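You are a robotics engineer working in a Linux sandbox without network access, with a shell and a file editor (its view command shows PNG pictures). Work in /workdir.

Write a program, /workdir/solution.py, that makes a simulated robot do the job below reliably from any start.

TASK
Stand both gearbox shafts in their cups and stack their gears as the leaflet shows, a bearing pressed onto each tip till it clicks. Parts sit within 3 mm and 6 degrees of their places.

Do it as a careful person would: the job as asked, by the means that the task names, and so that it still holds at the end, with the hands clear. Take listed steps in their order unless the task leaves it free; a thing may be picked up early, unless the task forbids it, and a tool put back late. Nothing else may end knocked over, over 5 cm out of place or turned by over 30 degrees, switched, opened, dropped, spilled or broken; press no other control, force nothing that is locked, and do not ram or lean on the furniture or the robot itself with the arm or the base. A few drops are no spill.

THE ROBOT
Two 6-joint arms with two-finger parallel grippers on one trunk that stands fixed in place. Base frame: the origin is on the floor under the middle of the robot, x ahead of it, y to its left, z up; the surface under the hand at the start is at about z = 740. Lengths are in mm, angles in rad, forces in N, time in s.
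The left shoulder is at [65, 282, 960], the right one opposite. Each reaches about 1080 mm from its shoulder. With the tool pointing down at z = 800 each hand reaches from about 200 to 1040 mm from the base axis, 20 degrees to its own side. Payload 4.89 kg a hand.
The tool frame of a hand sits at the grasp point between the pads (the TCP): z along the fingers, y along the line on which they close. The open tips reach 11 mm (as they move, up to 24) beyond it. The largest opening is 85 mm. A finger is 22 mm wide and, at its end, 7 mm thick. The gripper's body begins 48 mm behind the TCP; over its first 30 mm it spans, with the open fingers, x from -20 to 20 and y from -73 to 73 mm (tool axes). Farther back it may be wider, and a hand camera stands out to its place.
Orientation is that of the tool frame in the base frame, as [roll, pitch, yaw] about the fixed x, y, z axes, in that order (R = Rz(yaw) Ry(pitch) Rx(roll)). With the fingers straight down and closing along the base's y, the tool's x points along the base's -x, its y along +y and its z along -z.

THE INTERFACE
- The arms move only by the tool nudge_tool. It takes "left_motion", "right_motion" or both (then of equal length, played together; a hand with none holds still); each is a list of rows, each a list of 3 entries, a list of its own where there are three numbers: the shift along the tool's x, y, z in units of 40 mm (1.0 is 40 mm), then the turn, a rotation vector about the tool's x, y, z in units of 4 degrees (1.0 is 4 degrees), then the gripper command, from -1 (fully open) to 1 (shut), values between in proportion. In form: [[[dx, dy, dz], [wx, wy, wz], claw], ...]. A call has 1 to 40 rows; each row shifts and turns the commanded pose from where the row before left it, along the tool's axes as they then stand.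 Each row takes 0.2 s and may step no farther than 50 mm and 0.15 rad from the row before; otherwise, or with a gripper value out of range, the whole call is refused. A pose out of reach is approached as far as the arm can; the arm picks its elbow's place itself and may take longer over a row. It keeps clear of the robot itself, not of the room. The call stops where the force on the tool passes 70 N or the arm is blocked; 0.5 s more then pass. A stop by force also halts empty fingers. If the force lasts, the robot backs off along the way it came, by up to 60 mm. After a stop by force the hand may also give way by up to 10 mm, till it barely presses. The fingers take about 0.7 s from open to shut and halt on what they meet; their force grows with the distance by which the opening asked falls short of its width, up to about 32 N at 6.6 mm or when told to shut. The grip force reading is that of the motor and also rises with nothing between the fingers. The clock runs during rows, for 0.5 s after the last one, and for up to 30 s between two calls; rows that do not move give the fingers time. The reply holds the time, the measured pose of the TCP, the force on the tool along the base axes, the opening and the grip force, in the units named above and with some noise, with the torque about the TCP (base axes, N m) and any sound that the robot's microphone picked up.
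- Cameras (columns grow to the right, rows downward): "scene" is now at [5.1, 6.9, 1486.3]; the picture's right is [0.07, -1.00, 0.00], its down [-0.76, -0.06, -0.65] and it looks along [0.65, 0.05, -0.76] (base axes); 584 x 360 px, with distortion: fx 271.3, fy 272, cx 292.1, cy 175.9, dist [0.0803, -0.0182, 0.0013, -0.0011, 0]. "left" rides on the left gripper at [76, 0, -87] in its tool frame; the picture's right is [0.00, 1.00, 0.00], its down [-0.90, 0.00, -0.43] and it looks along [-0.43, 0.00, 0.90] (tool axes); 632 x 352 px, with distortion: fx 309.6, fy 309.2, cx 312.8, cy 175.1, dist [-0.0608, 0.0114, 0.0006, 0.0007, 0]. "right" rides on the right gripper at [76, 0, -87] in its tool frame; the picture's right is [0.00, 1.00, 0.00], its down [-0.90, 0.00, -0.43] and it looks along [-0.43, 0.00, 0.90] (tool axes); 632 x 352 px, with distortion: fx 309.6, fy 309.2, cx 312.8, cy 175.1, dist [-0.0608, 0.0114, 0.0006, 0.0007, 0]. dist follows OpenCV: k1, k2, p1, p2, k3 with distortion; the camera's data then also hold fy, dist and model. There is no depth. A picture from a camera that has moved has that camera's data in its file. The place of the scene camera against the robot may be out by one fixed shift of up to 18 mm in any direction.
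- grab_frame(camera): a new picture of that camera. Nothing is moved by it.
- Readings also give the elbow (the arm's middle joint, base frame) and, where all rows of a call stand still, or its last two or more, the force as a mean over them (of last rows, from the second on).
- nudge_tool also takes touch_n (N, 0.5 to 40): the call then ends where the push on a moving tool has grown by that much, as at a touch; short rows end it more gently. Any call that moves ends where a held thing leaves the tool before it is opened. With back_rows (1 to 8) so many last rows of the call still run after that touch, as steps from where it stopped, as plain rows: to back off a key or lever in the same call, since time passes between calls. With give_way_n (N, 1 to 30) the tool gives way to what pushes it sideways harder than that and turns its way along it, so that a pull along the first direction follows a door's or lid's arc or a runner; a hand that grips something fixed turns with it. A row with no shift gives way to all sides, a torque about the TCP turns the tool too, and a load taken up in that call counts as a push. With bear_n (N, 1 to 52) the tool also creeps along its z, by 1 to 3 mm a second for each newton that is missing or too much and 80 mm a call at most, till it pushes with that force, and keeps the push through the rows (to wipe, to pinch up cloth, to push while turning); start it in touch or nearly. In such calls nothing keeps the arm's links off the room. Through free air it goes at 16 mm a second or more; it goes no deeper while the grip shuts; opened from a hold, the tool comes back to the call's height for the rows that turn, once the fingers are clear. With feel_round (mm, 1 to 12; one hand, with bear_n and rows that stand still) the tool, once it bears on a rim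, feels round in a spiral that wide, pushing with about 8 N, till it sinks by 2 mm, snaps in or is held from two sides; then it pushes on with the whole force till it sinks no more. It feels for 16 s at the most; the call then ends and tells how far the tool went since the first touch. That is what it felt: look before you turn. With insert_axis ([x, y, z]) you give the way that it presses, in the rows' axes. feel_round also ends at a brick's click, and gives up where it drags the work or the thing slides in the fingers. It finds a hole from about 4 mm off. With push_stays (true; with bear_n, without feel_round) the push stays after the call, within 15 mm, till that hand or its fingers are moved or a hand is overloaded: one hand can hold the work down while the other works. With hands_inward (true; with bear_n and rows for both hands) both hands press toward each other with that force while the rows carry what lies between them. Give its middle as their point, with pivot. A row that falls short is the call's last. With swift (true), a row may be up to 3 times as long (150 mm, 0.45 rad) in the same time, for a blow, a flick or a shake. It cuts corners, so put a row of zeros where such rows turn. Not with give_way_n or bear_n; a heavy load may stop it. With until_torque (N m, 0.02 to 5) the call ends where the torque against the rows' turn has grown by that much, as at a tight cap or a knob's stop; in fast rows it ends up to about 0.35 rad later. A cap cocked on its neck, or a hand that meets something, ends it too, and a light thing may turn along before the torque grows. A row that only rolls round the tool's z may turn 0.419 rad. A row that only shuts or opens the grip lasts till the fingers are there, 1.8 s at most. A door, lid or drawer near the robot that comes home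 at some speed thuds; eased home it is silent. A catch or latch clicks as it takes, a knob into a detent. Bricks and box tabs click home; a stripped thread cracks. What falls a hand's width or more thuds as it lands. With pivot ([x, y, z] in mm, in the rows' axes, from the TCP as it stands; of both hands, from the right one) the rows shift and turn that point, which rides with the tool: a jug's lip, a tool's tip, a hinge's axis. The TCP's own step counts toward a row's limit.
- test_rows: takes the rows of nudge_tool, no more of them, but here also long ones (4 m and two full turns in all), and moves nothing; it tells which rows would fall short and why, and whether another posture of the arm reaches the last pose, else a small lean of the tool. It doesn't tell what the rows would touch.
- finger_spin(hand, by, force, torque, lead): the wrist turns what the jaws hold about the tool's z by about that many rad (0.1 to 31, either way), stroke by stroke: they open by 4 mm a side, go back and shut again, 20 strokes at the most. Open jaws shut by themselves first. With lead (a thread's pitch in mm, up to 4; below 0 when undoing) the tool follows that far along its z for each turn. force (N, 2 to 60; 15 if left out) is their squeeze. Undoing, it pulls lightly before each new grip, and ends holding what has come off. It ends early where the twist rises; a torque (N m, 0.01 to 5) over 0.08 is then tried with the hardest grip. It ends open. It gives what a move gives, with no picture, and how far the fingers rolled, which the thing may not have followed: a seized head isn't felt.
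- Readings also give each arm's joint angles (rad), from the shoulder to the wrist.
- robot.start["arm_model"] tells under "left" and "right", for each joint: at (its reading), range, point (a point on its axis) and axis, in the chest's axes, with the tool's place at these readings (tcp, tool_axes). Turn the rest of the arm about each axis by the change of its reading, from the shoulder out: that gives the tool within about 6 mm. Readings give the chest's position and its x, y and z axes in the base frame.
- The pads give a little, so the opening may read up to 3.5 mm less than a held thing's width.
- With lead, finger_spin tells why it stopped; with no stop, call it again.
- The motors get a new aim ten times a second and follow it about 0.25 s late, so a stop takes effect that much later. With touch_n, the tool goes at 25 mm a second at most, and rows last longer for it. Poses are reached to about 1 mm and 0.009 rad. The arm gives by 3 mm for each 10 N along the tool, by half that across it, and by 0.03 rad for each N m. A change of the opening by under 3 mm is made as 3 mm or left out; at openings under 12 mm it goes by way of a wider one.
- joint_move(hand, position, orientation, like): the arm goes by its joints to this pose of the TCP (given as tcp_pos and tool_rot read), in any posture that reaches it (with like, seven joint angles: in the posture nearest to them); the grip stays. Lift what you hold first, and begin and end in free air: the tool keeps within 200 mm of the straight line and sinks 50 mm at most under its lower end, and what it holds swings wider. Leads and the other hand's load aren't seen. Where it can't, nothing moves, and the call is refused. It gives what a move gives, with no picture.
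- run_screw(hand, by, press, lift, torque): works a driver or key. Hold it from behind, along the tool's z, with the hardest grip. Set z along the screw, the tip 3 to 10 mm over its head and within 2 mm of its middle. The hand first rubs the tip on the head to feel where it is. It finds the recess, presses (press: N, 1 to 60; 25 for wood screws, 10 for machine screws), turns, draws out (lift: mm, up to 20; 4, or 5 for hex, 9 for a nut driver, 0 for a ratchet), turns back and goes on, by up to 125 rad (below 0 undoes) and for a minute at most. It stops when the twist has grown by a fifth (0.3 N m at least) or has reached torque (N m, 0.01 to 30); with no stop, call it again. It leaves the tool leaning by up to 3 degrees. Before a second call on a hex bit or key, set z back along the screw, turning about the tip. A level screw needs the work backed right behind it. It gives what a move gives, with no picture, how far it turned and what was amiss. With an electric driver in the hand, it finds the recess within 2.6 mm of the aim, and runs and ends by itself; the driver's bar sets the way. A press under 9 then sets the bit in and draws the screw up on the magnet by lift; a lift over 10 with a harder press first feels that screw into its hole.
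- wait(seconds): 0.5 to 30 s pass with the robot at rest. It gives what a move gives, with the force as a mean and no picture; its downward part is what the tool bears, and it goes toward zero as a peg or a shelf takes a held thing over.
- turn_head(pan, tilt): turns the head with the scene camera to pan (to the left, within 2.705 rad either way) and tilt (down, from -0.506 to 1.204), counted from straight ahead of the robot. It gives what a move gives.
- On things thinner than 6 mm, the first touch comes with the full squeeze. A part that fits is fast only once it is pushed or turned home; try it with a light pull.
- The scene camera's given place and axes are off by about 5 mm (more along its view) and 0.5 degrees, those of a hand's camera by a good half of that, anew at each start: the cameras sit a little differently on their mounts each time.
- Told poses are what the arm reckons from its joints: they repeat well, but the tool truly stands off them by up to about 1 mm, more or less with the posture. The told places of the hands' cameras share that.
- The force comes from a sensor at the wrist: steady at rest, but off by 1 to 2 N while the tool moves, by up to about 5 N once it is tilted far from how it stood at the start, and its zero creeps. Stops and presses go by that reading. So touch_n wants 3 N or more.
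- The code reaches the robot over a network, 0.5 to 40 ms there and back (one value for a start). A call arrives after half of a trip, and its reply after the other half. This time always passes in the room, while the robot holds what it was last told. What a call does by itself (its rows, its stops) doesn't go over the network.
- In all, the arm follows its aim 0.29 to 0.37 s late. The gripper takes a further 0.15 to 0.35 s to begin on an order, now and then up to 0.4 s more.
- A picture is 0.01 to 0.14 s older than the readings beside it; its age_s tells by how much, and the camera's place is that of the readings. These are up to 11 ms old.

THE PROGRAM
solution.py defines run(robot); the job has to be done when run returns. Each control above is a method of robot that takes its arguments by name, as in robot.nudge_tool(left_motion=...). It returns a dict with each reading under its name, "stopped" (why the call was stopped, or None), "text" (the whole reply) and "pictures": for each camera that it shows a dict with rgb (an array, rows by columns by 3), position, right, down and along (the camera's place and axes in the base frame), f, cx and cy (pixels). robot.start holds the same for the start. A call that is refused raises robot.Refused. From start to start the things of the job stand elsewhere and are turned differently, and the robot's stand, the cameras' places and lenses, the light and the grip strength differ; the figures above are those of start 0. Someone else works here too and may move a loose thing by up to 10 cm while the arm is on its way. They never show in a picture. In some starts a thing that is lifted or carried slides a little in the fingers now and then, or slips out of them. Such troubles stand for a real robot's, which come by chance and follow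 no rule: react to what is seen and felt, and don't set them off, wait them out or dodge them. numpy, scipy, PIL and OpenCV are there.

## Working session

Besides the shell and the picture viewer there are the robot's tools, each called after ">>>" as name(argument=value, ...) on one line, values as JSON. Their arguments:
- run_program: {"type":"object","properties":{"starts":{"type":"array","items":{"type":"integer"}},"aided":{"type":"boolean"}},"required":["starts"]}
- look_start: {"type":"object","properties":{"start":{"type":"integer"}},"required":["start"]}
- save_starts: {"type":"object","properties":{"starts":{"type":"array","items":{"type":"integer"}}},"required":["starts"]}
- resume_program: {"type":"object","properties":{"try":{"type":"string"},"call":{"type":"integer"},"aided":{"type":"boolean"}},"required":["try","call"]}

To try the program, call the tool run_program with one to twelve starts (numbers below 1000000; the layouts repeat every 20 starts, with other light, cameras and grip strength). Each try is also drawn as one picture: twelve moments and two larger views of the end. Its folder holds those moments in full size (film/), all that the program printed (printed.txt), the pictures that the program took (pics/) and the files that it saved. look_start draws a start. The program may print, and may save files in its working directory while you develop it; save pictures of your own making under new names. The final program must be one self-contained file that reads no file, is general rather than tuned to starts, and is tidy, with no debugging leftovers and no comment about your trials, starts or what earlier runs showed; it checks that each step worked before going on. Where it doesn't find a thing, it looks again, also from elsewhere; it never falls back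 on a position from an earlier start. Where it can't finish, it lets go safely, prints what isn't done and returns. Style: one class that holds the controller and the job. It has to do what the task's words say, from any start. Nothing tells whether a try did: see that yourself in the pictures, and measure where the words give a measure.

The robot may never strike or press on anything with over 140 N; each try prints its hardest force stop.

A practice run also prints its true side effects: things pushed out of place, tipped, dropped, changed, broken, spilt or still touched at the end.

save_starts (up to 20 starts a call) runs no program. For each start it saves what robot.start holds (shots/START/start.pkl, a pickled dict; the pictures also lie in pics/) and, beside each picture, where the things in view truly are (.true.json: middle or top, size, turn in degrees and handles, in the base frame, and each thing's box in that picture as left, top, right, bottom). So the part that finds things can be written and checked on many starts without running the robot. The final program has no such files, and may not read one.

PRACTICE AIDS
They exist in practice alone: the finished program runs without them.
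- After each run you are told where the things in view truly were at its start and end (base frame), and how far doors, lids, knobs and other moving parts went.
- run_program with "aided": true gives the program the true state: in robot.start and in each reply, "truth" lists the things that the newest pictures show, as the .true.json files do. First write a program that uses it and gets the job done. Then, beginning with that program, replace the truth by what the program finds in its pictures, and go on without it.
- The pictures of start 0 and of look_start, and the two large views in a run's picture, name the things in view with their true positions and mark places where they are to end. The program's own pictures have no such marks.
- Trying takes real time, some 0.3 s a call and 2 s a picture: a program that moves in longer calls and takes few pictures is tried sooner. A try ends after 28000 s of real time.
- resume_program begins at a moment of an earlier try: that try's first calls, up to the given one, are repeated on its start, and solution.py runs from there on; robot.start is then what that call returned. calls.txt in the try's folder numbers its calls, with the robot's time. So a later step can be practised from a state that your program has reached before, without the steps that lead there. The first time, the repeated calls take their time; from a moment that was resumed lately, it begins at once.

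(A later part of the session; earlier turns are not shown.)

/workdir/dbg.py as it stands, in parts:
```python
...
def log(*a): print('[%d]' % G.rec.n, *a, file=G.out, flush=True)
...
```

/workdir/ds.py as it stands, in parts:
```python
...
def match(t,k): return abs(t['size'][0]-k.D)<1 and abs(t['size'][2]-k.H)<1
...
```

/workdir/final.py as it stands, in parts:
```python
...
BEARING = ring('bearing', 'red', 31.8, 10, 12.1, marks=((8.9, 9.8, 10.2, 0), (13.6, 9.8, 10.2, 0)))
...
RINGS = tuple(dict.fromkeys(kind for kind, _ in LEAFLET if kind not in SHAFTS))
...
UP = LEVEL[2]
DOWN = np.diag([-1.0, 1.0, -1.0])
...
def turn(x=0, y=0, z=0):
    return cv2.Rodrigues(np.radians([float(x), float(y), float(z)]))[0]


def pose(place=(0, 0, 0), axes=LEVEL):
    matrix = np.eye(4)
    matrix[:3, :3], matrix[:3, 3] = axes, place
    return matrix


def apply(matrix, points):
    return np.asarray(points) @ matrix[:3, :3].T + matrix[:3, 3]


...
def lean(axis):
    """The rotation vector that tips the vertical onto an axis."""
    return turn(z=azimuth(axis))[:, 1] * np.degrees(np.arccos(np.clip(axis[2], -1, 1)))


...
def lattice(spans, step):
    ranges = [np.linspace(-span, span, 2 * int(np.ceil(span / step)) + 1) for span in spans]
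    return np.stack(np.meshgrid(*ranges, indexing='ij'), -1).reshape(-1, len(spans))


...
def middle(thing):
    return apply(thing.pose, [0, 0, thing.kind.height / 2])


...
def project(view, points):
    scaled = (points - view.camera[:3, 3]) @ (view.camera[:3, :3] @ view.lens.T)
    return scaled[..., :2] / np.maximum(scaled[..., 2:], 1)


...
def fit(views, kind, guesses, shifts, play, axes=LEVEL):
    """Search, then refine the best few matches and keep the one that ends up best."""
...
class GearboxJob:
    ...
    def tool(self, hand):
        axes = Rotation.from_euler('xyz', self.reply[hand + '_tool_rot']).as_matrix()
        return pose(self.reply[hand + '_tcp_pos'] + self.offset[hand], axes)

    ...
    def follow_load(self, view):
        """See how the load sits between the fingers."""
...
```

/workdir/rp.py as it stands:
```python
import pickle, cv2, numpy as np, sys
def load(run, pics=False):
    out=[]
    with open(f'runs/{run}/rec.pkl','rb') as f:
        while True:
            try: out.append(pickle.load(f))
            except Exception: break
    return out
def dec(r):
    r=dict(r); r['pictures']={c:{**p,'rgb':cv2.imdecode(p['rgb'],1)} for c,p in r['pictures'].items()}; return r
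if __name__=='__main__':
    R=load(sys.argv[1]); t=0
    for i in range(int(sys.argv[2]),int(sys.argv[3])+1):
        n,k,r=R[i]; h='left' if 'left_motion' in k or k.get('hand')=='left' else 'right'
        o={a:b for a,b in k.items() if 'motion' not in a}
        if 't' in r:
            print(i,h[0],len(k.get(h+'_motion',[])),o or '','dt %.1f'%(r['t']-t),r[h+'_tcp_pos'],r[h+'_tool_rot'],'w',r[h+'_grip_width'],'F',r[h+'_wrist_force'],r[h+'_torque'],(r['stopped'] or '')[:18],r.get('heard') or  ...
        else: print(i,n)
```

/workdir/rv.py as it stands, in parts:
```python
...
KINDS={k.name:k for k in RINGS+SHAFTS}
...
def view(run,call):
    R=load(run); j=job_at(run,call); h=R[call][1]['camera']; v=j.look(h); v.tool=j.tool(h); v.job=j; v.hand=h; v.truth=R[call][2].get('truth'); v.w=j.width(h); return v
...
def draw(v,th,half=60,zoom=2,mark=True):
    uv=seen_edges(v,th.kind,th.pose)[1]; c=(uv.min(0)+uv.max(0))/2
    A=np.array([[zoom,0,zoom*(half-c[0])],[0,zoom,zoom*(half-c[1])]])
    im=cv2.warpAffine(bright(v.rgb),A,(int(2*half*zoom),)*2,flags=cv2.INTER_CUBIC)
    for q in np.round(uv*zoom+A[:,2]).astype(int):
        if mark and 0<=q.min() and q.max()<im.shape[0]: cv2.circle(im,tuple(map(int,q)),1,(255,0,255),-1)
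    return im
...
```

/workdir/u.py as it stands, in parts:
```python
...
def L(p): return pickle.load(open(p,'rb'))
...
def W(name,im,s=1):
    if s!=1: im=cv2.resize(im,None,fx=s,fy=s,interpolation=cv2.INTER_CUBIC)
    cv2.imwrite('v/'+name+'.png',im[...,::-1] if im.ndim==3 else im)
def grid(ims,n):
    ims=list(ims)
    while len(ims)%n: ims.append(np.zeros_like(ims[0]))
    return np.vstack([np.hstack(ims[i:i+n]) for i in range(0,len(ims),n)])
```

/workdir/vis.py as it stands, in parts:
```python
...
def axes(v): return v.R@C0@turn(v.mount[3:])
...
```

```bash
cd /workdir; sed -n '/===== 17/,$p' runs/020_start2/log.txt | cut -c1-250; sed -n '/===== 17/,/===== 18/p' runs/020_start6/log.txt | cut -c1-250
```

```text
[512] ===== 17 bearing t 855.3
[518] inspect_ring <bearing [717.5 227.1 753.5] lean[0. 0.] s0.55> -> (<bearing [717.6 227.3 752.9] lean[0. 0.] s0.72>,(v,v))  
[518] plan_grasp  -> <yaw 0 lean[ 0. -0.] open 41 room 3.1 cost 4.4 z 774.0>  
[522] last_look  -> <bearing [718.  227.4 752.9] lean[0. 0.] s0.42>  
[524] pick  -> True <bearing [717.8 226.5 769.1] lean[-0.1  0. ] s0.00> in hand [ 0.2  0.  22. ] 
[527] follow_load v -> None <bearing [634.   34.7 901.3] lean[-0.2  8. ] s0.00> in hand [ 0.8  0.2 20.5] 
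[527] follow_stand v -> True [634.8 -19.5 793.1] 
[530]       feel left 6.5 h 82.5 F [-0.4, 0.8, 1.1] [-0.07, 0.0, 0.0] <bearing [634.6  35.1 880.6] lean[-0.2 -0.3] s0.00> in hand [ 0.8  0.2 20.5]
[534]       feel left 10.9 h 86.9 F [-1.3, 0.8, -0.5] [-0.09, -0.1, -0.02] <bearing [635.6  35.1 885. ] lean[-0.2 -0.3] s0.00> in hand [ 0.8  0.2 20.5]
[539]       feel left 6.0 h 82.0 F [0.0, 0.2, 0.6] [-0.03, -0.07, 0.0] <bearing [633.6  34.9 880.1] lean[-0.2 -0.3] s0.00> in hand [ 0.8  0.2 20.5]
[543]       feel left 6.4 h 82.2 F [-0.7, 0.0, 0.4] [-0.09, -0.03, -0.02] <bearing [635.   35.4 880.3] lean[-0.2 -0.3] s0.00> in hand [ 0.8  0.2 20.5]
[548]       feel left 6.3 h 82.3 F [-1.0, 1.2, 0.8] [-0.08, -0.07, -0.01] <bearing [635.3  34.4 880.4] lean[-0.2 -0.3] s0.00> in hand [ 0.8  0.2 20.5]
[552]       feel left 12.4 h 88.4 F [-0.6, 0.8, -0.3] [-0.13, -0.1, -0.03] <bearing [637.5  35.6 886.5] lean[-0.2 -0.3] s0.00> in hand [ 0.8  0.2 20.5]
[556]       feel left 11.0 h 87.0 F [-1.3, 0.5, 0.9] [-0.08, -0.09, -0.01] <bearing [632.5  35.2 885.1] lean[-0.2 -0.3] s0.00> in hand [ 0.8  0.2 20.5]
[560]       feel left 11.9 h 87.9 F [-0.5, 0.3, 0.2] [-0.06, -0.07, -0.01] <bearing [639.   35.4 886. ] lean[-0.2 -0.3] s0.00> in hand [ 0.8  0.2 20.5]
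[564]       feel left 11.7 h 87.7 F [-1.0, 0.8, 1.1] [-0.12, -0.11, -0.03] <bearing [631.3  35.8 885.8] lean[-0.2 -0.3] s0.00> in hand [ 0.8  0.2 20.5]
[565] enter 0 88 76 6 -> None  
[565] deliver 0 -> False  
[570]       feel left 7.1 h -53.1 F [-0.8, -0.2, 0.5] [-0.01, -0.1, 0.0] <bearing [416.9  40.6 745. ] lean[-0.2 -0.3] s0.00> in hand [ 0.8  0.2 20.5]
[570] lay_down  -> None  
[577] notice (v,v) -> None missing []
      <bearing [ 615.1 -364.9  753.7] lean[0. 0.] s0.52>
      <bearing [416.8  40.3 744.7] lean[0. 0.] s0.76> 
[581] inspect_ring <bearing [416.8  40.3 744.7] lean[0. 0.] s0.76> -> (<bearing [416.8  40.4 745.3] lean[0. 0.] s0.72>,(v,v))  
[581] plan_grasp  -> <yaw 0 lean[ 0. -0.] open 41 room 4.0 cost 1.5 z 765.4>  
[585] last_look  -> <bearing [416.5  40.6 745.3] lean[0. 0.] s0.42>  
[587] pick  -> True <bearing [416.5  40.5 761.4] lean[-0.1  0. ] s0.00> in hand [ 0.7  0.  20.8] 
[590] follow_load v -> None <bearing [635.6  35.4 899.5] lean[-0.1  0. ] s0.00> in hand [ 0.8  0.1 20.8] 
[590] follow_stand v -> True [635.  -19.5 793.1] 
[592] enter 0 88 76 6 -> (0,0)  
[592] pass_shoulder 0 76 (0,0) -> None  
[592] deliver 0 -> True  
[598] touch left [635.1  35.5 893.1] 22 19.5 # -> 876.0  
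[598] excess left bearing 0 -> -0.1  
[603] touch left [635.1  35.5 885.1] 16 17 # -> 875.9  
[604]     ! snap stopped in row 13 (left hand): the force on the tool changed by as muc  [635.2, 34.8, 899.0]
[605] press_bearing left 0 -> None  
[605] ===== 18 bearing t 980.5
[610] inspect_ring <bearing [ 615.1 -364.9  753.7] lean[0. 0.] s0.52> -> (<bearing [ 615.4 -364.5  753.7] lean[0. 0.] s0.87>,(v,v))  
[610] plan_grasp  -> <yaw 45 lean[ 0. -0.] open 41 room 4.4 cost 3.5 z 774.9>  
[614] last_look  -> <bearing [ 615.3 -364.6  753.7] lean[0. 0.] s0.27>  
[616] pick  -> True <bearing [ 615.3 -364.4  769.3] lean[-0. -0.] s0.00> in hand [ 0.3  0.  21.1] 
[619] follow_load v -> None <bearing [635.  -75.4 901.8] lean[-0.1  9.6] s0.00> in hand [ 1.3 -0.  19. ] 
[619] follow_stand v -> True [634.9 -20.3 793.1] 
[622]       feel left 12.5 h 88.4 F [-1.6, -0.1, 0.5] [0.0, -0.01, 0.0] <bearing [634.1 -75.9 886.5] lean[-0.   0.2] s0.00> in hand [ 1.3 -0.  19. ]
[626]       feel left 13.7 h 89.6 F [-0.3, 0.1, -0.3] [-0.02, -0.04, 0.0] <bearing [635.5 -75.7 887.7] lean[-0.   0.2] s0.00> in hand [ 1.3 -0.  19. ]
[630]       feel left 10.7 h 86.6 F [-0.2, 0.2, -0.4] [0.03, -0.04, -0.02] <bearing [633.4 -75.1 884.7] lean[-0.   0.2] s0.00> in hand [ 1.3 -0.  19. ]
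[635]       feel left 10.7 h 86.6 F [-1.4, -0.6, -0.7] [-0.02, -0.05, -0.01] <bearing [634.2 -74.6 884.7] lean[-0.   0.1] s0.00> in hand [ 1.3 -0.  19. ]
[639]       feel left 12.6 h 88.6 F [-1.4, 0.7, 2.1] [0.07, 0.03, 0.02] <bearing [634.7 -76.5 886.6] lean[-0.   0.1] s0.00> in hand [ 1.3 -0.  19. ]
[643]       feel left 13.4 h 89.3 F [-0.7, 0.2, 0.7] [-0.03, -0.08, 0.01] <bearing [636.5 -75.4 887.4] lean[-0.   0.2] s0.00> in hand [ 1.3 -0.  19. ]
[647]       feel left 12.3 h 88.2 F [-0.7, -0.1, 1.2] [0.0, -0.02, 0.01] <bearing [631.3 -75.9 886.3] lean[-0.   0.2] s0.00> in hand [ 1.3 -0.  19. ]
[651]       feel left 13.3 h 89.2 F [-0.5, 0.2, 0.1] [-0.05, -0.07, 0.0] <bearing [638.  -75.5 887.3] lean[-0.1  0.2] s0.00> in hand [ 1.3 -0.  19. ]
[655]       feel left 12.5 h 88.4 F [-0.4, 0.2, 1.1] [-0.04, -0.02, 0.0] <bearing [630.5 -75.7 886.5] lean[-0.1  0.2] s0.00> in hand [ 1.3 -0.  19. ]
[656] enter 1 88 76 6 -> None  
[656] deliver 1 -> False  
[661]       feel left 8.1 h -51.9 F [0.1, 0.4, 0.4] [-0.06, 0.0, 0.01] <bearing [414.5 -78.7 746.1] lean[-0.1  0.1] s0.00> in hand [ 1.3 -0.  19. ]
[661] lay_down  -> None  
[668] notice (v,v) -> None missing []
      <bearing [416.  -78.7 744.2] lean[0. 0.] s0.88> 
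[672] inspect_ring <bearing [416.  -78.7 744.2] lean[0. 0.] s0.88> -> (<bearing [415.6 -78.8 744.7] lean[0. 0.] s0.89>,(v,v))  
[672] plan_grasp  -> <yaw 0 lean[ 0. -0.] open 41 room 4.8 cost 3.0 z 765.8>  
[676] last_look  -> <bearing [416.  -78.7 744.7] lean[0. 0.] s0.41>  
[678] pick  -> True <bearing [415.8 -78.7 760.4] lean[ 0.2 -0. ] s0.00> in hand [-0.9  0.  21.5] 
[681] follow_load v -> None <bearing [634.6 -75.9 898.8] lean[ 0.1 -0.2] s0.00> in hand [-0.8 -0.  21.5] 
[681] follow_stand v -> True [635.  -20.4 793.1] 
[683] enter 1 88 76 6 -> (0,0)  
[683] pass_shoulder 1 76 (0,0) -> None  
[683] deliver 1 -> True  
[689] touch right [634.9 -75.4 893.1] 22 19.5 # -> 876.2  
[689] excess right bearing 1 -> 0.1  
[694] touch right [634.9 -75.4 885.1] 16 17 # -> 876.1  
[695]     ! snap stopped in row 12 (right hand): the force on the tool changed by as mu  [634.6, -74.9, 898.7]
[696] press_bearing right 1 -> None  
[577] ===== 17 bearing t 994.9
[583] inspect_ring <bearing [643.   69.  752.9] lean[0. 0.] s0.52> -> (<bearing [643.   68.8 752.6] lean[0. 0.] s0.74>,(v,v))  
[583] plan_grasp  -> <yaw 0 lean[ 0. -0.] open 41 room 3.3 cost 3.4 z 773.8>  
[587] last_look  -> <bearing [643.6  69.  752.6] lean[0. 0.] s0.51>  
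[589] pick  -> True <bearing [643.3  68.7 768.8] lean[-0.1 -0. ] s0.00> in hand [ 0.4  0.  20.6] 
[592] follow_load v -> None <bearing [583.1 -64.7 899.7] lean[-0.1  7.8] s0.00> in hand [ 1.2 -0.1 19.2] 
[592] follow_stand v -> True [ 584.4 -119.8  792.8] 
[595]       feel left 6.8 h 82.8 F [-0.4, -1.2, 0.8] [0.16, 0.02, 0.06] <bearing [584.2 -65.1 880.6] lean[-0.  -0.4] s0.00> in hand [ 1.2 -0.1 19.2]
[599]       feel left 7.2 h 83.1 F [-1.2, -0.7, 1.0] [0.13, 0.07, 0.04] <bearing [585.2 -65.3 880.9] lean[-0.  -0.2] s0.00> in hand [ 1.2 -0.1 19.2]
[603]       feel left 9.7 h 85.6 F [0.8, -1.0, 1.1] [0.13, 0.06, 0.06] <bearing [583.9 -64.9 883.4] lean[0.1 0.2] s0.00> in hand [ 1.2 -0.1 19.2]
[608]       feel left 6.5 h 82.4 F [-0.1, -1.6, 1.0] [0.14, 0.1, 0.06] <bearing [584.5 -64.5 880.2] lean[0.1 0.3] s0.00> in hand [ 1.2 -0.1 19.2]
[612]       feel left 9.9 h 85.9 F [-0.3, 0.3, 0.1] [0.1, 0.04, 0.04] <bearing [584.  -66.  883.7] lean[0.1 0.2] s0.00> in hand [ 1.2 -0.1 19.2]
[617]       feel left 11.0 h 86.9 F [-1.0, -0.5, 0.6] [0.09, 0.0, 0.04] <bearing [586.1 -65.3 884.7] lean[0.1 0.2] s0.00> in hand [ 1.2 -0.1 19.2]
[621]       feel left 11.5 h 87.5 F [0.1, -0.7, -0.1] [0.12, 0.04, 0.05] <bearing [582.6 -64.8 885.3] lean[0.1 0.2] s0.00> in hand [ 1.2 -0.1 19.2]
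[625]       feel left 11.5 h 87.5 F [-0.3, -1.1, 0.3] [0.17, -0.02, 0.05] <bearing [588.4 -64.5 885.3] lean[0.1 0.2] s0.00> in hand [ 1.2 -0.1 19.2]
[629]       feel left 11.6 h 87.6 F [-0.1, -1.1, 1.0] [0.13, 0.04, 0.05] <bearing [580.5 -65.  885.4] lean[0.1 0.2] s0.00> in hand [ 1.2 -0.1 19.2]
[630] enter 0 88 76 6 -> None  
[630] deliver 0 -> False  
[635]       feel left 7.7 h -52.3 F [0.8, -0.5, 0.6] [0.05, 0.13, 0.04] <bearing [364.8 -60.  745.5] lean[0.1 0.2] s0.00> in hand [ 1.2 -0.1 19.2]
[635] lay_down  -> None  
[643] notice (v,v) -> None missing []
      <bearing [ 642.2 -413.3  753.4] lean[0. 0.] s0.71>
      <bearing [365.3 -60.  743.9] lean[0. 0.] s0.88> 
[647] inspect_ring <bearing [365.3 -60.  743.9] lean[0. 0.] s0.88> -> (<bearing [365.4 -60.  743.8] lean[0. 0.] s0.85>,(v,v))  
[647] plan_grasp  -> <yaw 0 lean[ 0. -0.] open 41 room 3.6 cost 3.0 z 765.0>  
[651] last_look  -> <bearing [366.  -60.  743.8] lean[0. 0.] s0.35>  
[653] pick  -> True <bearing [366.2 -60.1 759.8] lean[-0.1 -0. ] s0.00> in hand [ 0.1  0.  20.7] 
[656] follow_load v -> None <bearing [583.5 -64.4 901.6] lean[-0.1  7.3] s0.00> in hand [ 0.9  0.1 18.7] 
[656] follow_stand v -> True [ 584.4 -119.6  792.8] 
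[659]       feel left 7.3 h 83.3 F [-0.4, 0.2, 2.1] [-0.11, 0.11, 0.01] <bearing [584.7 -64.5 881.1] lean[-0.1 -0. ] s0.00> in hand [ 0.9  0.1 18.7]
[663]       feel left 7.3 h 83.3 F [-0.4, 0.1, 1.6] [-0.02, 0.13, 0.01] <bearing [585.7 -64.3 881.1] lean[-0.1 -0. ] s0.00> in hand [ 0.9  0.1 18.7]
[668]       feel left 6.7 h 82.6 F [0.7, -0.1, 1.4] [-0.03, 0.08, 0.0] <bearing [583.8 -64.5 880.4] lean[-0.1  0. ] s0.00> in hand [ 0.9  0.1 18.7]
[673]       feel left 7.3 h 83.3 F [0.3, -0.7, 1.3] [-0.03, 0.08, 0.0] <bearing [584.7 -63.2 881.1] lean[-0.1 -0.1] s0.00> in hand [ 0.9  0.1 18.7]
[677]       feel left 7.1 h 83.0 F [0.2, 0.8, 1.0] [-0.03, 0.05, 0.01] <bearing [584.7 -65.1 880.8] lean[-0.  -0.1] s0.00> in hand [ 0.9  0.1 18.7]
[681]       feel left 12.9 h 88.9 F [0.1, 0.2, 1.3] [-0.03, 0.06, 0.01] <bearing [587.1 -64.6 886.7] lean[-0.1 -0.1] s0.00> in hand [ 0.9  0.1 18.7]
[685]       feel left 11.5 h 87.5 F [0.4, 0.3, 1.2] [-0.05, 0.1, 0.0] <bearing [582.  -64.8 885.3] lean[-0.1 -0.1] s0.00> in hand [ 0.9  0.1 18.7]
[689]       feel left 12.0 h 88.0 F [0.3, 0.2, 0.9] [-0.02, 0.06, -0.01] <bearing [588.1 -64.5 885.8] lean[-0.1 -0.1] s0.00> in hand [ 0.9  0.1 18.7]
[693]       feel left 12.1 h 88.1 F [-0.1, -0.1, 1.7] [0.04, 0.06, 0.01] <bearing [580.3 -64.4 885.9] lean[-0.  -0.1] s0.00> in hand [ 0.9  0.1 18.7]
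[694] enter 0 88 76 6 -> None  
[694] deliver 0 -> False  
[699]       feel left 8.3 h -51.8 F [0.8, 0.3, 1.1] [-0.03, 0.09, 0.01] <bearing [ 366.  -180.5  746. ] lean[-0.  -0.1] s0.00> in hand [ 0.9  0.1 18.7]
[699] lay_down  -> None  
[706] notice (v,v) -> None missing []
      <bearing [ 642.2 -413.3  753.4] lean[0. 0.] s0.71>
      <bearing [ 366.5 -180.4  743.6] lean[0. 0.] s0.90> 
[710] inspect_ring <bearing [ 642.2 -413.3  753.4] lean[0. 0.] s0.71> -> (<bearing [ 642.5 -413.7  752.6] lean[0. 0.] s0.85>,(v,v))  
[710] plan_grasp  -> <yaw 0 lean[ 0. -0.] open 41 room 3.3 cost 3.5 z 773.8>  
[714] last_look  -> <bearing [ 643.1 -413.4  752.6] lean[0. 0.] s0.34>  
[716] pick  -> True <bearing [ 643.  -413.8  768.2] lean[-0.1 -0. ] s0.00> in hand [ 0.1  0.  21.6] 
[719] follow_load v -> None <bearing [582.6 -64.1 898.6] lean[-0.1  0.1] s0.00> in hand [ 0.1  0.1 21.6] 
[719] follow_stand v -> True [ 584.3 -119.6  792.8] 
[722] enter 0 88 76 6 -> (0,0)  
[722] pass_shoulder 0 76 (0,0) -> None  
[722] deliver 0 -> True  
[728] touch right [584.3 -64.6 892.8] 22 19.5 # -> 875.5  
[728] excess right bearing 0 -> -0.3  
[733] touch right [584.3 -64.6 884.8] 16 17 # -> 875.6  
[734]     ! snap stopped in row 12 (right hand): the force on the tool changed by as mu  [584.7, -63.7, 898.5]
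[735] press_bearing right 0 -> None  
[735] ===== 18 bearing t 1215.4
```

```bash
cd /workdir; cat > t13.py <<'EOF'
from rv import *
import sys
ims=[]
for run,call,mid in (('020_start2',527,(0.2,0,22.)),('020_start2',590,(0.7,0,20.8)),('020_start2',619,(0.3,0,21.1)),('020_start6',592,(.4,0,20.6)),('020_start6',656,(.1,0,20.7)),('020_start6',719,(.1,0,21.6))):
    v=view(run,call); tool=v.tool; axes=tool[:3,:3]
    where=tool@pose(np.array(mid)+(0,0,5),DOWN)
    seen = fit([v], BEARING, [where], lattice((1, 0, 0), 0.5) @ axes.T, (1, 0.3, 0, 0, 0, 5), axes)
    centre = pose(middle(seen), axes)
    guesses = [centre @ pose(axes=turn(y=pitch)) @ inv(centre) @ where for pitch in (0, -8, 8, -16, 16)]
    slid = fit([v], BEARING, guesses, lattice((7, 0, 7), 0.7) @ axes.T, (3, 0.3, 3, 0, 8, 5), axes)
    print(run,call,seen.score,slid.score,lean(slid.pose[:3,2]))
    ims+=[draw(v,seen,90,2,False),draw(v,seen,90,2),draw(v,slid,90,2)]
W(grid(ims,6))
EOF
python t13.py; cat u.py | head -40
```

```text
020_start2 527 0.1608307784810118 0.2664195589787103 [-0.15  8.02  0.  ]
020_start2 590 0.18259502855337828 0.2222154109040994 [-0.13 -1.24  0.  ]
020_start2 619 0.2046585966395545 0.2848732256376901 [-0.13  9.56  0.  ]
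020_start6 592 0.15414527885887191 0.2726065424418977 [-0.05  7.77  0.  ]
020_start6 656 0.1680542046214586 0.25822521893499684 [-0.15  7.29  0.  ]
020_start6 719 0.24605689414214796 0.29485197423977316 [-0.1  -1.48  0.  ]
import numpy as np, cv2, pickle
def L(p): return pickle.load(open(p,'rb'))
def proj(p,X):
    X=np.asarray(X,float); d=X-p['position']
    z=d@p['along']; x=d@p['right']/z; y=d@p['down']/z
    k1,k2,p1,p2,k3=p['dist']; r=x*x+y*y; s=1+k1*r+k2*r*r+k3*r**3
    u=x*s+2*p1*x*y+p2*(r+2*x*x); v=y*s+p1*(r+2*y*y)+2*p2*x*y
    return np.stack([p['f']*u+p['cx'],p['fy']*v+p['cy']],-1)
def ray(p,uv):
    K=np.array([[p['f'],0,p['cx']],[0,p['fy'],p['cy']],[0,0,1]])
    n=cv2.undistortPoints(np.array(uv,float).reshape(-1,1,2),K,np.array(p['dist'])).reshape(-1,2)
    return n[:,:1]*p['right']+n[:,1:]*p['down']+p['along']
def onz(p,uv,z):
    r=ray(p,uv); return p['position']+r*((z-p['position'][2])/r[:,2:])
def warp(p,X,inter=cv2.INTER_CUBIC):
    uv=proj(p,X).astype(np.float32)
    return cv2.remap(p['rgb'],uv[...,0],uv[...,1],inter)
def ortho(p,x0,x1,y0,y1,z,s):
    xs=np.arange(x1,x0,-s); ys=np.arange(y1,y0,-s)
    X=np.stack(np.broadcast_arrays(xs[:,None],ys[None,:],z),-1)
    return warp(p,X)
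def W(name,im,s=1):
    if s!=1: im=cv2.resize(im,None,fx=s,fy=s,interpolation=cv2.INTER_CUBIC)
    cv2.imwrite('v/'+name+'.png',im[...,::-1] if im.ndim==3 else im)
def grid(ims,n):
    ims=list(ims)
    while len(ims)%n: ims.append(np.zeros_like(ims[0]))
    return np.vstack([np.hstack(ims[i:i+n]) for i in range(0,len(ims),n)])Traceback (most recent call last):
  File "/workdir/t13.py", line 13, in <module>
    W(grid(ims,6))
    ~^^^^^^^^^^^^^
TypeError: W() missing 1 required positional argument: 'im'
```

View /workdir/v/a.png

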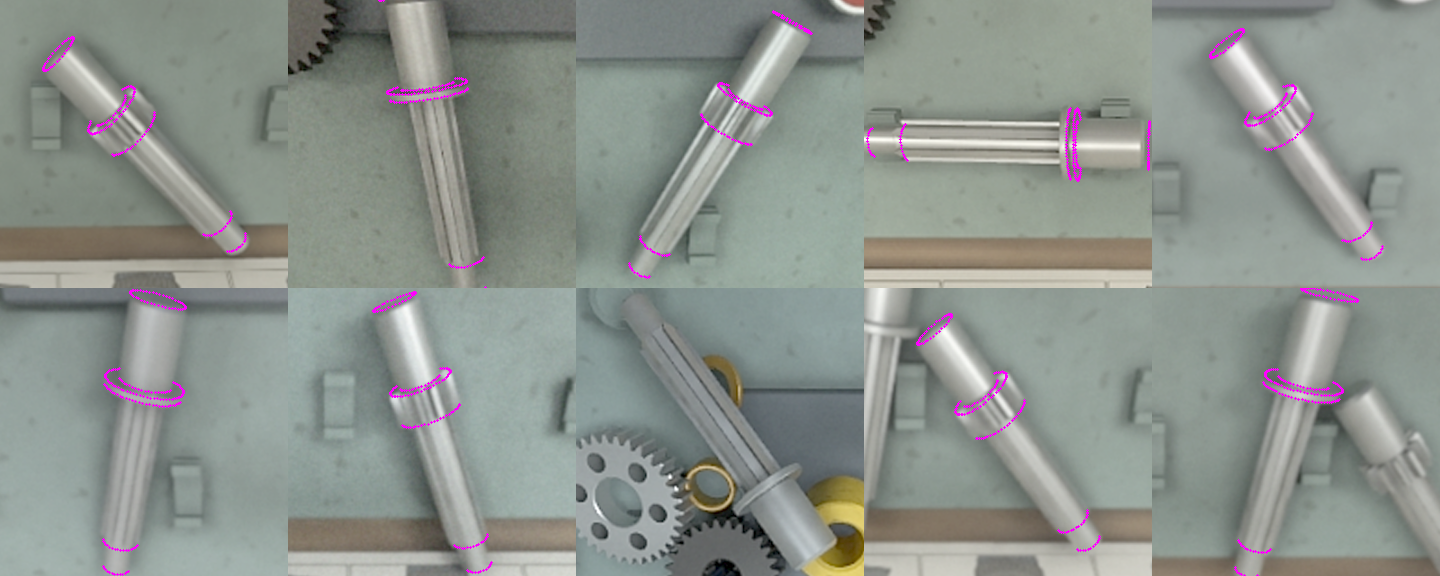

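```bash
cd /workdir; sed -i "s/^W(grid(ims,6))/W('a',grid(ims,6))/; s/,90,2/,70,2/g" t13.py; python t13.py >/dev/null
```

```text
(no output)
```

View /workdir/v/a.png

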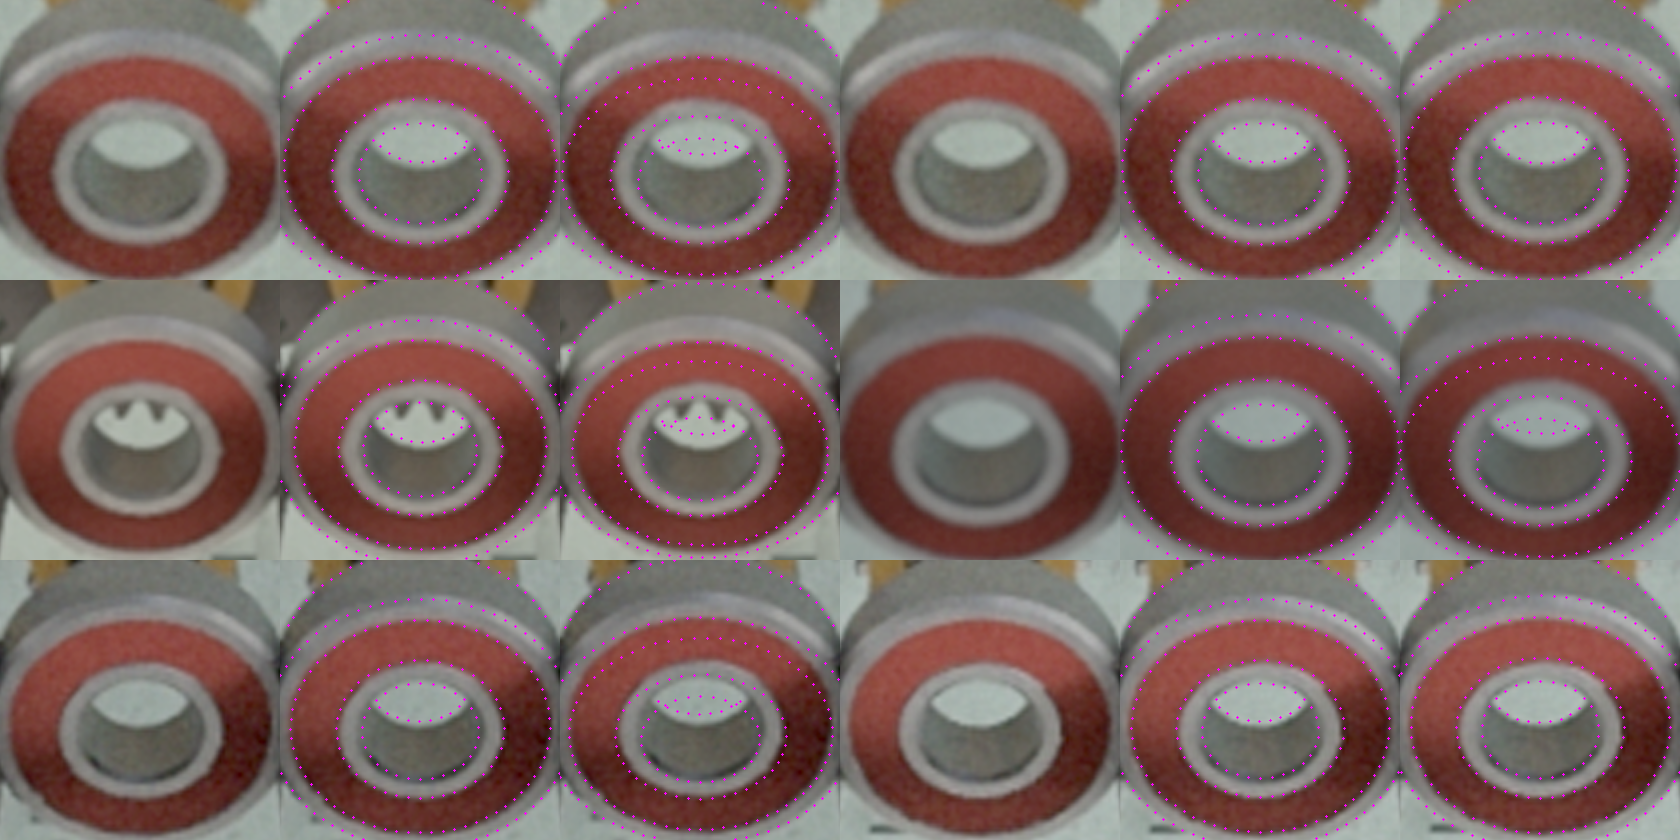

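```bash
cd /workdir; cat > inhand.py <<'EOF'
# collects in-hand views from batch logs
from rv import *
import sys,pickle
def cases(runs):
    for run in runs:
        txt=open(f'runs/{run}/log.txt').read(); last=None
        for l in txt.splitlines():
            m=re.match(r'\[(\d+)\] pick  -> True <(.*?) \[(.*?)\] lean\[(.*?)\].*in hand \[(.*?)\]',l)
            if m: last=m
            m=re.match(r'\[(\d+)\] follow_load.*<(.*?) \[(.*?)\] lean\[(.*?)\](.*)in hand \[(.*?)\]',l)
            if m and last and KINDS[m[2]] in RINGS:
                yield run,int(m[1]),KINDS[m[2]],np.array(last[5].split(),float),np.array(m[4].split(),float),np.array(m[6].split(),float); last=None
if __name__=='__main__':
    out=[]
    for run,call,kind,mid,ln,mid2 in cases([r.split('/')[1] for r in sorted(glob.glob('runs/020_*'))]):
        v=view(run,call); c=apply(v.tool,mid)
        t=min(v.truth or [],key=lambda t:norm(c-t['centre']),default=None)
        t=t if t and norm(c-t['centre'])<12 else None
        px=project(v,c+(kind.width/2+25)*lattice((1,1,1),1)); l,tp=np.clip(px.min(0),0,None).astype(int); r,b=px.max(0).astype(int)
        out.append(dict(run=run,call=call,kind=kind.name,mid=mid,ln=ln,mid2=mid2,tool=v.tool,truth=t,view=dict(camera=v.camera,lens=v.lens-np.outer((l,tp,0),UP),steel=v.steel,grain=v.grain,rgb=cv2.imencode('.png',v.rgb[tp:b,l:r])[1],free=cv2.imencode('.png',v.free[tp:b,l:r])[1])))
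    pickle.dump(out,open('inhand.pkl','wb')); print(len(out))
EOF
time python inhand.py; ls -la inhand.pkl
cat > t14.py <<'EOF'
from rv import *
D=L('inhand.pkl')
for d in D:
    if norm(d['ln'])>2 or norm(d['mid']-d['mid2'])>1.5:
        t=d['truth']; print(d['run'],d['call'],d['kind'],d['mid'],d['mid2'],d['ln'],(apply(inv(d['tool']),t['centre']),t['tilt']) if t else '')
print()
for d in D:
    t=d['truth']
    if t and (t['tilt']>2 or norm(apply(inv(d['tool']),t['centre'])-d['mid'])>2): print(d['run'],d['call'],d['kind'],d['mid'],d['mid2'],d['ln'],(apply(inv(d['tool']),t['centre']),t['tilt']) if t else '')
EOF
python t14.py
```

```text
181
-rw-r--r-- 1 agent agent 76502615 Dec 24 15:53 inhand.pkl
020_start12 450 collar [-6.2  0.  20.7] [-3.2  0.1 17. ] [ -0.1 -21.9] (array([-3.52, -0.55, 17.48]), 31)
020_start16 315 collar [-1.1  0.  23.2] [-3.2  0.4 26.2] [ -2.4 -15.1] (array([-0.81,  0.27, 23.15]), 12)
020_start2 527 bearing [ 0.2  0.  22. ] [ 0.8  0.2 20.5] [-0.2  8. ] 
020_start2 619 bearing [ 0.3  0.  21.1] [ 1.3 -0.  19. ] [-0.1  9.6] 
020_start4 640 bearing [ 0.1  0.  21.1] [ 1.3  0.2 18.8] [-0.  8.] 
020_start6 592 bearing [ 0.4  0.  20.6] [ 1.2 -0.1 19.2] [-0.1  7.8] 
020_start6 656 bearing [ 0.1  0.  20.7] [ 0.9  0.1 18.7] [-0.1  7.3] 
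020_start7 890 bearing [ 0.3  0.  22.6] [ 2. -0. 20.] [-0.1  9.3] 
020_start8 376 bush [-4.9  0.  20.2] [-3.2  0.1 20.2] [ 0.2 -0.1] (array([-2.09, -0.51, 20.6 ]), 1)
020_start9 522 small gear [-0.3  0.  20.5] [ 0.4  0.  23.1] [-0.2  0.7] (array([ 0.6 ,  0.69, 23.6 ]), 1)

020_start12 450 collar [-6.2  0.  20.7] [-3.2  0.1 17. ] [ -0.1 -21.9] (array([-3.52, -0.55, 17.48]), 31)
020_start12 475 plain gear [-1.   0.  19.8] [-0.9  0.1 19.8] [0. 0.] (array([ 0.78, -0.86, 17.8 ]), 0)
020_start13 455 steel necked gear [-0.1  0.  16.5] [-0.4  0.1 16.5] [ 0.1 -0. ] (array([ 0.61, -0.01, 14.6 ]), 0)
020_start16 315 collar [-1.1  0.  23.2] [-3.2  0.4 26.2] [ -2.4 -15.1] (array([-0.81,  0.27, 23.15]), 12)
020_start16 471 steel necked gear [-1.4  0.  18.5] [-1.7  0.2 18.5] [-0.4  0.1] (array([ 0.43,  0.  , 17.58]), 0)
020_start3 198 drilled gear [-0.1  0.  20.2] [ 0.3  0.1 20.2] [-0.  0.] (array([ 0.54, -0.19, 18.2 ]), 0)
020_start3 243 blue necked gear [ 0.   0.  15.9] [ 0.3  0.1 15.9] [-0. -0.] (array([ 0.84, -0.29, 13.7 ]), 0)
020_start4 284 collar [-0.4  0.  23.8] [-0.7  0.  23.8] [0.  0.2] (array([ 0.76,  0.09, 22.1 ]), 0)
020_start5 342 drilled gear [-1.1  0.  18.7] [-1.2  0.1 18.7] [-0.4  0.2] (array([ 0.65, -0.29, 17.5 ]), 1)
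020_start5 508 bush [ 0.3  0.  21.9] [ 0.1 -0.  21.9] [-0.1 -0.2] (array([ 1.79,  0.53, 21.18]), 180)
020_start8 376 bush [-4.9  0.  20.2] [-3.2  0.1 20.2] [ 0.2 -0.1] (array([-2.09, -0.51, 20.6 ]), 1)
020_start9 522 small gear [-0.3  0.  20.5] [ 0.4  0.  23.1] [-0.2  0.7] (array([ 0.6 ,  0.69, 23.6 ]), 1)
real	0m10.029s
user	0m11.012s
sys	0m0.819s
```

```bash
cd /workdir; cat > t15.py <<'EOF'
from rv import *
import collections
D=L('inhand.pkl')
def V(d):
    v=SimpleNamespace(**d['view']); v.rgb=cv2.imdecode(v.rgb,1); v.free=cv2.imdecode(v.free,0); return v
if __name__=='__main__':
  ims=[]
  for name in [k.name for k in RINGS]:
    ds=[d for d in D if d['kind']==name and (name=='bearing' or norm(d['ln'])<1)]
    d=ds[3]; k=KINDS[name]; v=V(d); tool=d['tool']; axes=tool[:3,:3]
    where=pose(apply(tool,d['mid']))@pose(-k.height/2*UP)
    seen = fit([v], k, [where], lattice((1, 0, 0), 0.5) @ axes.T, (1, 0.3, 0, 0, 0, 5), axes)
    ims.append(draw(v,seen,60,3))
  W('a',grid(ims,4))
EOF
python t15.py
```

```text
(no output)
```

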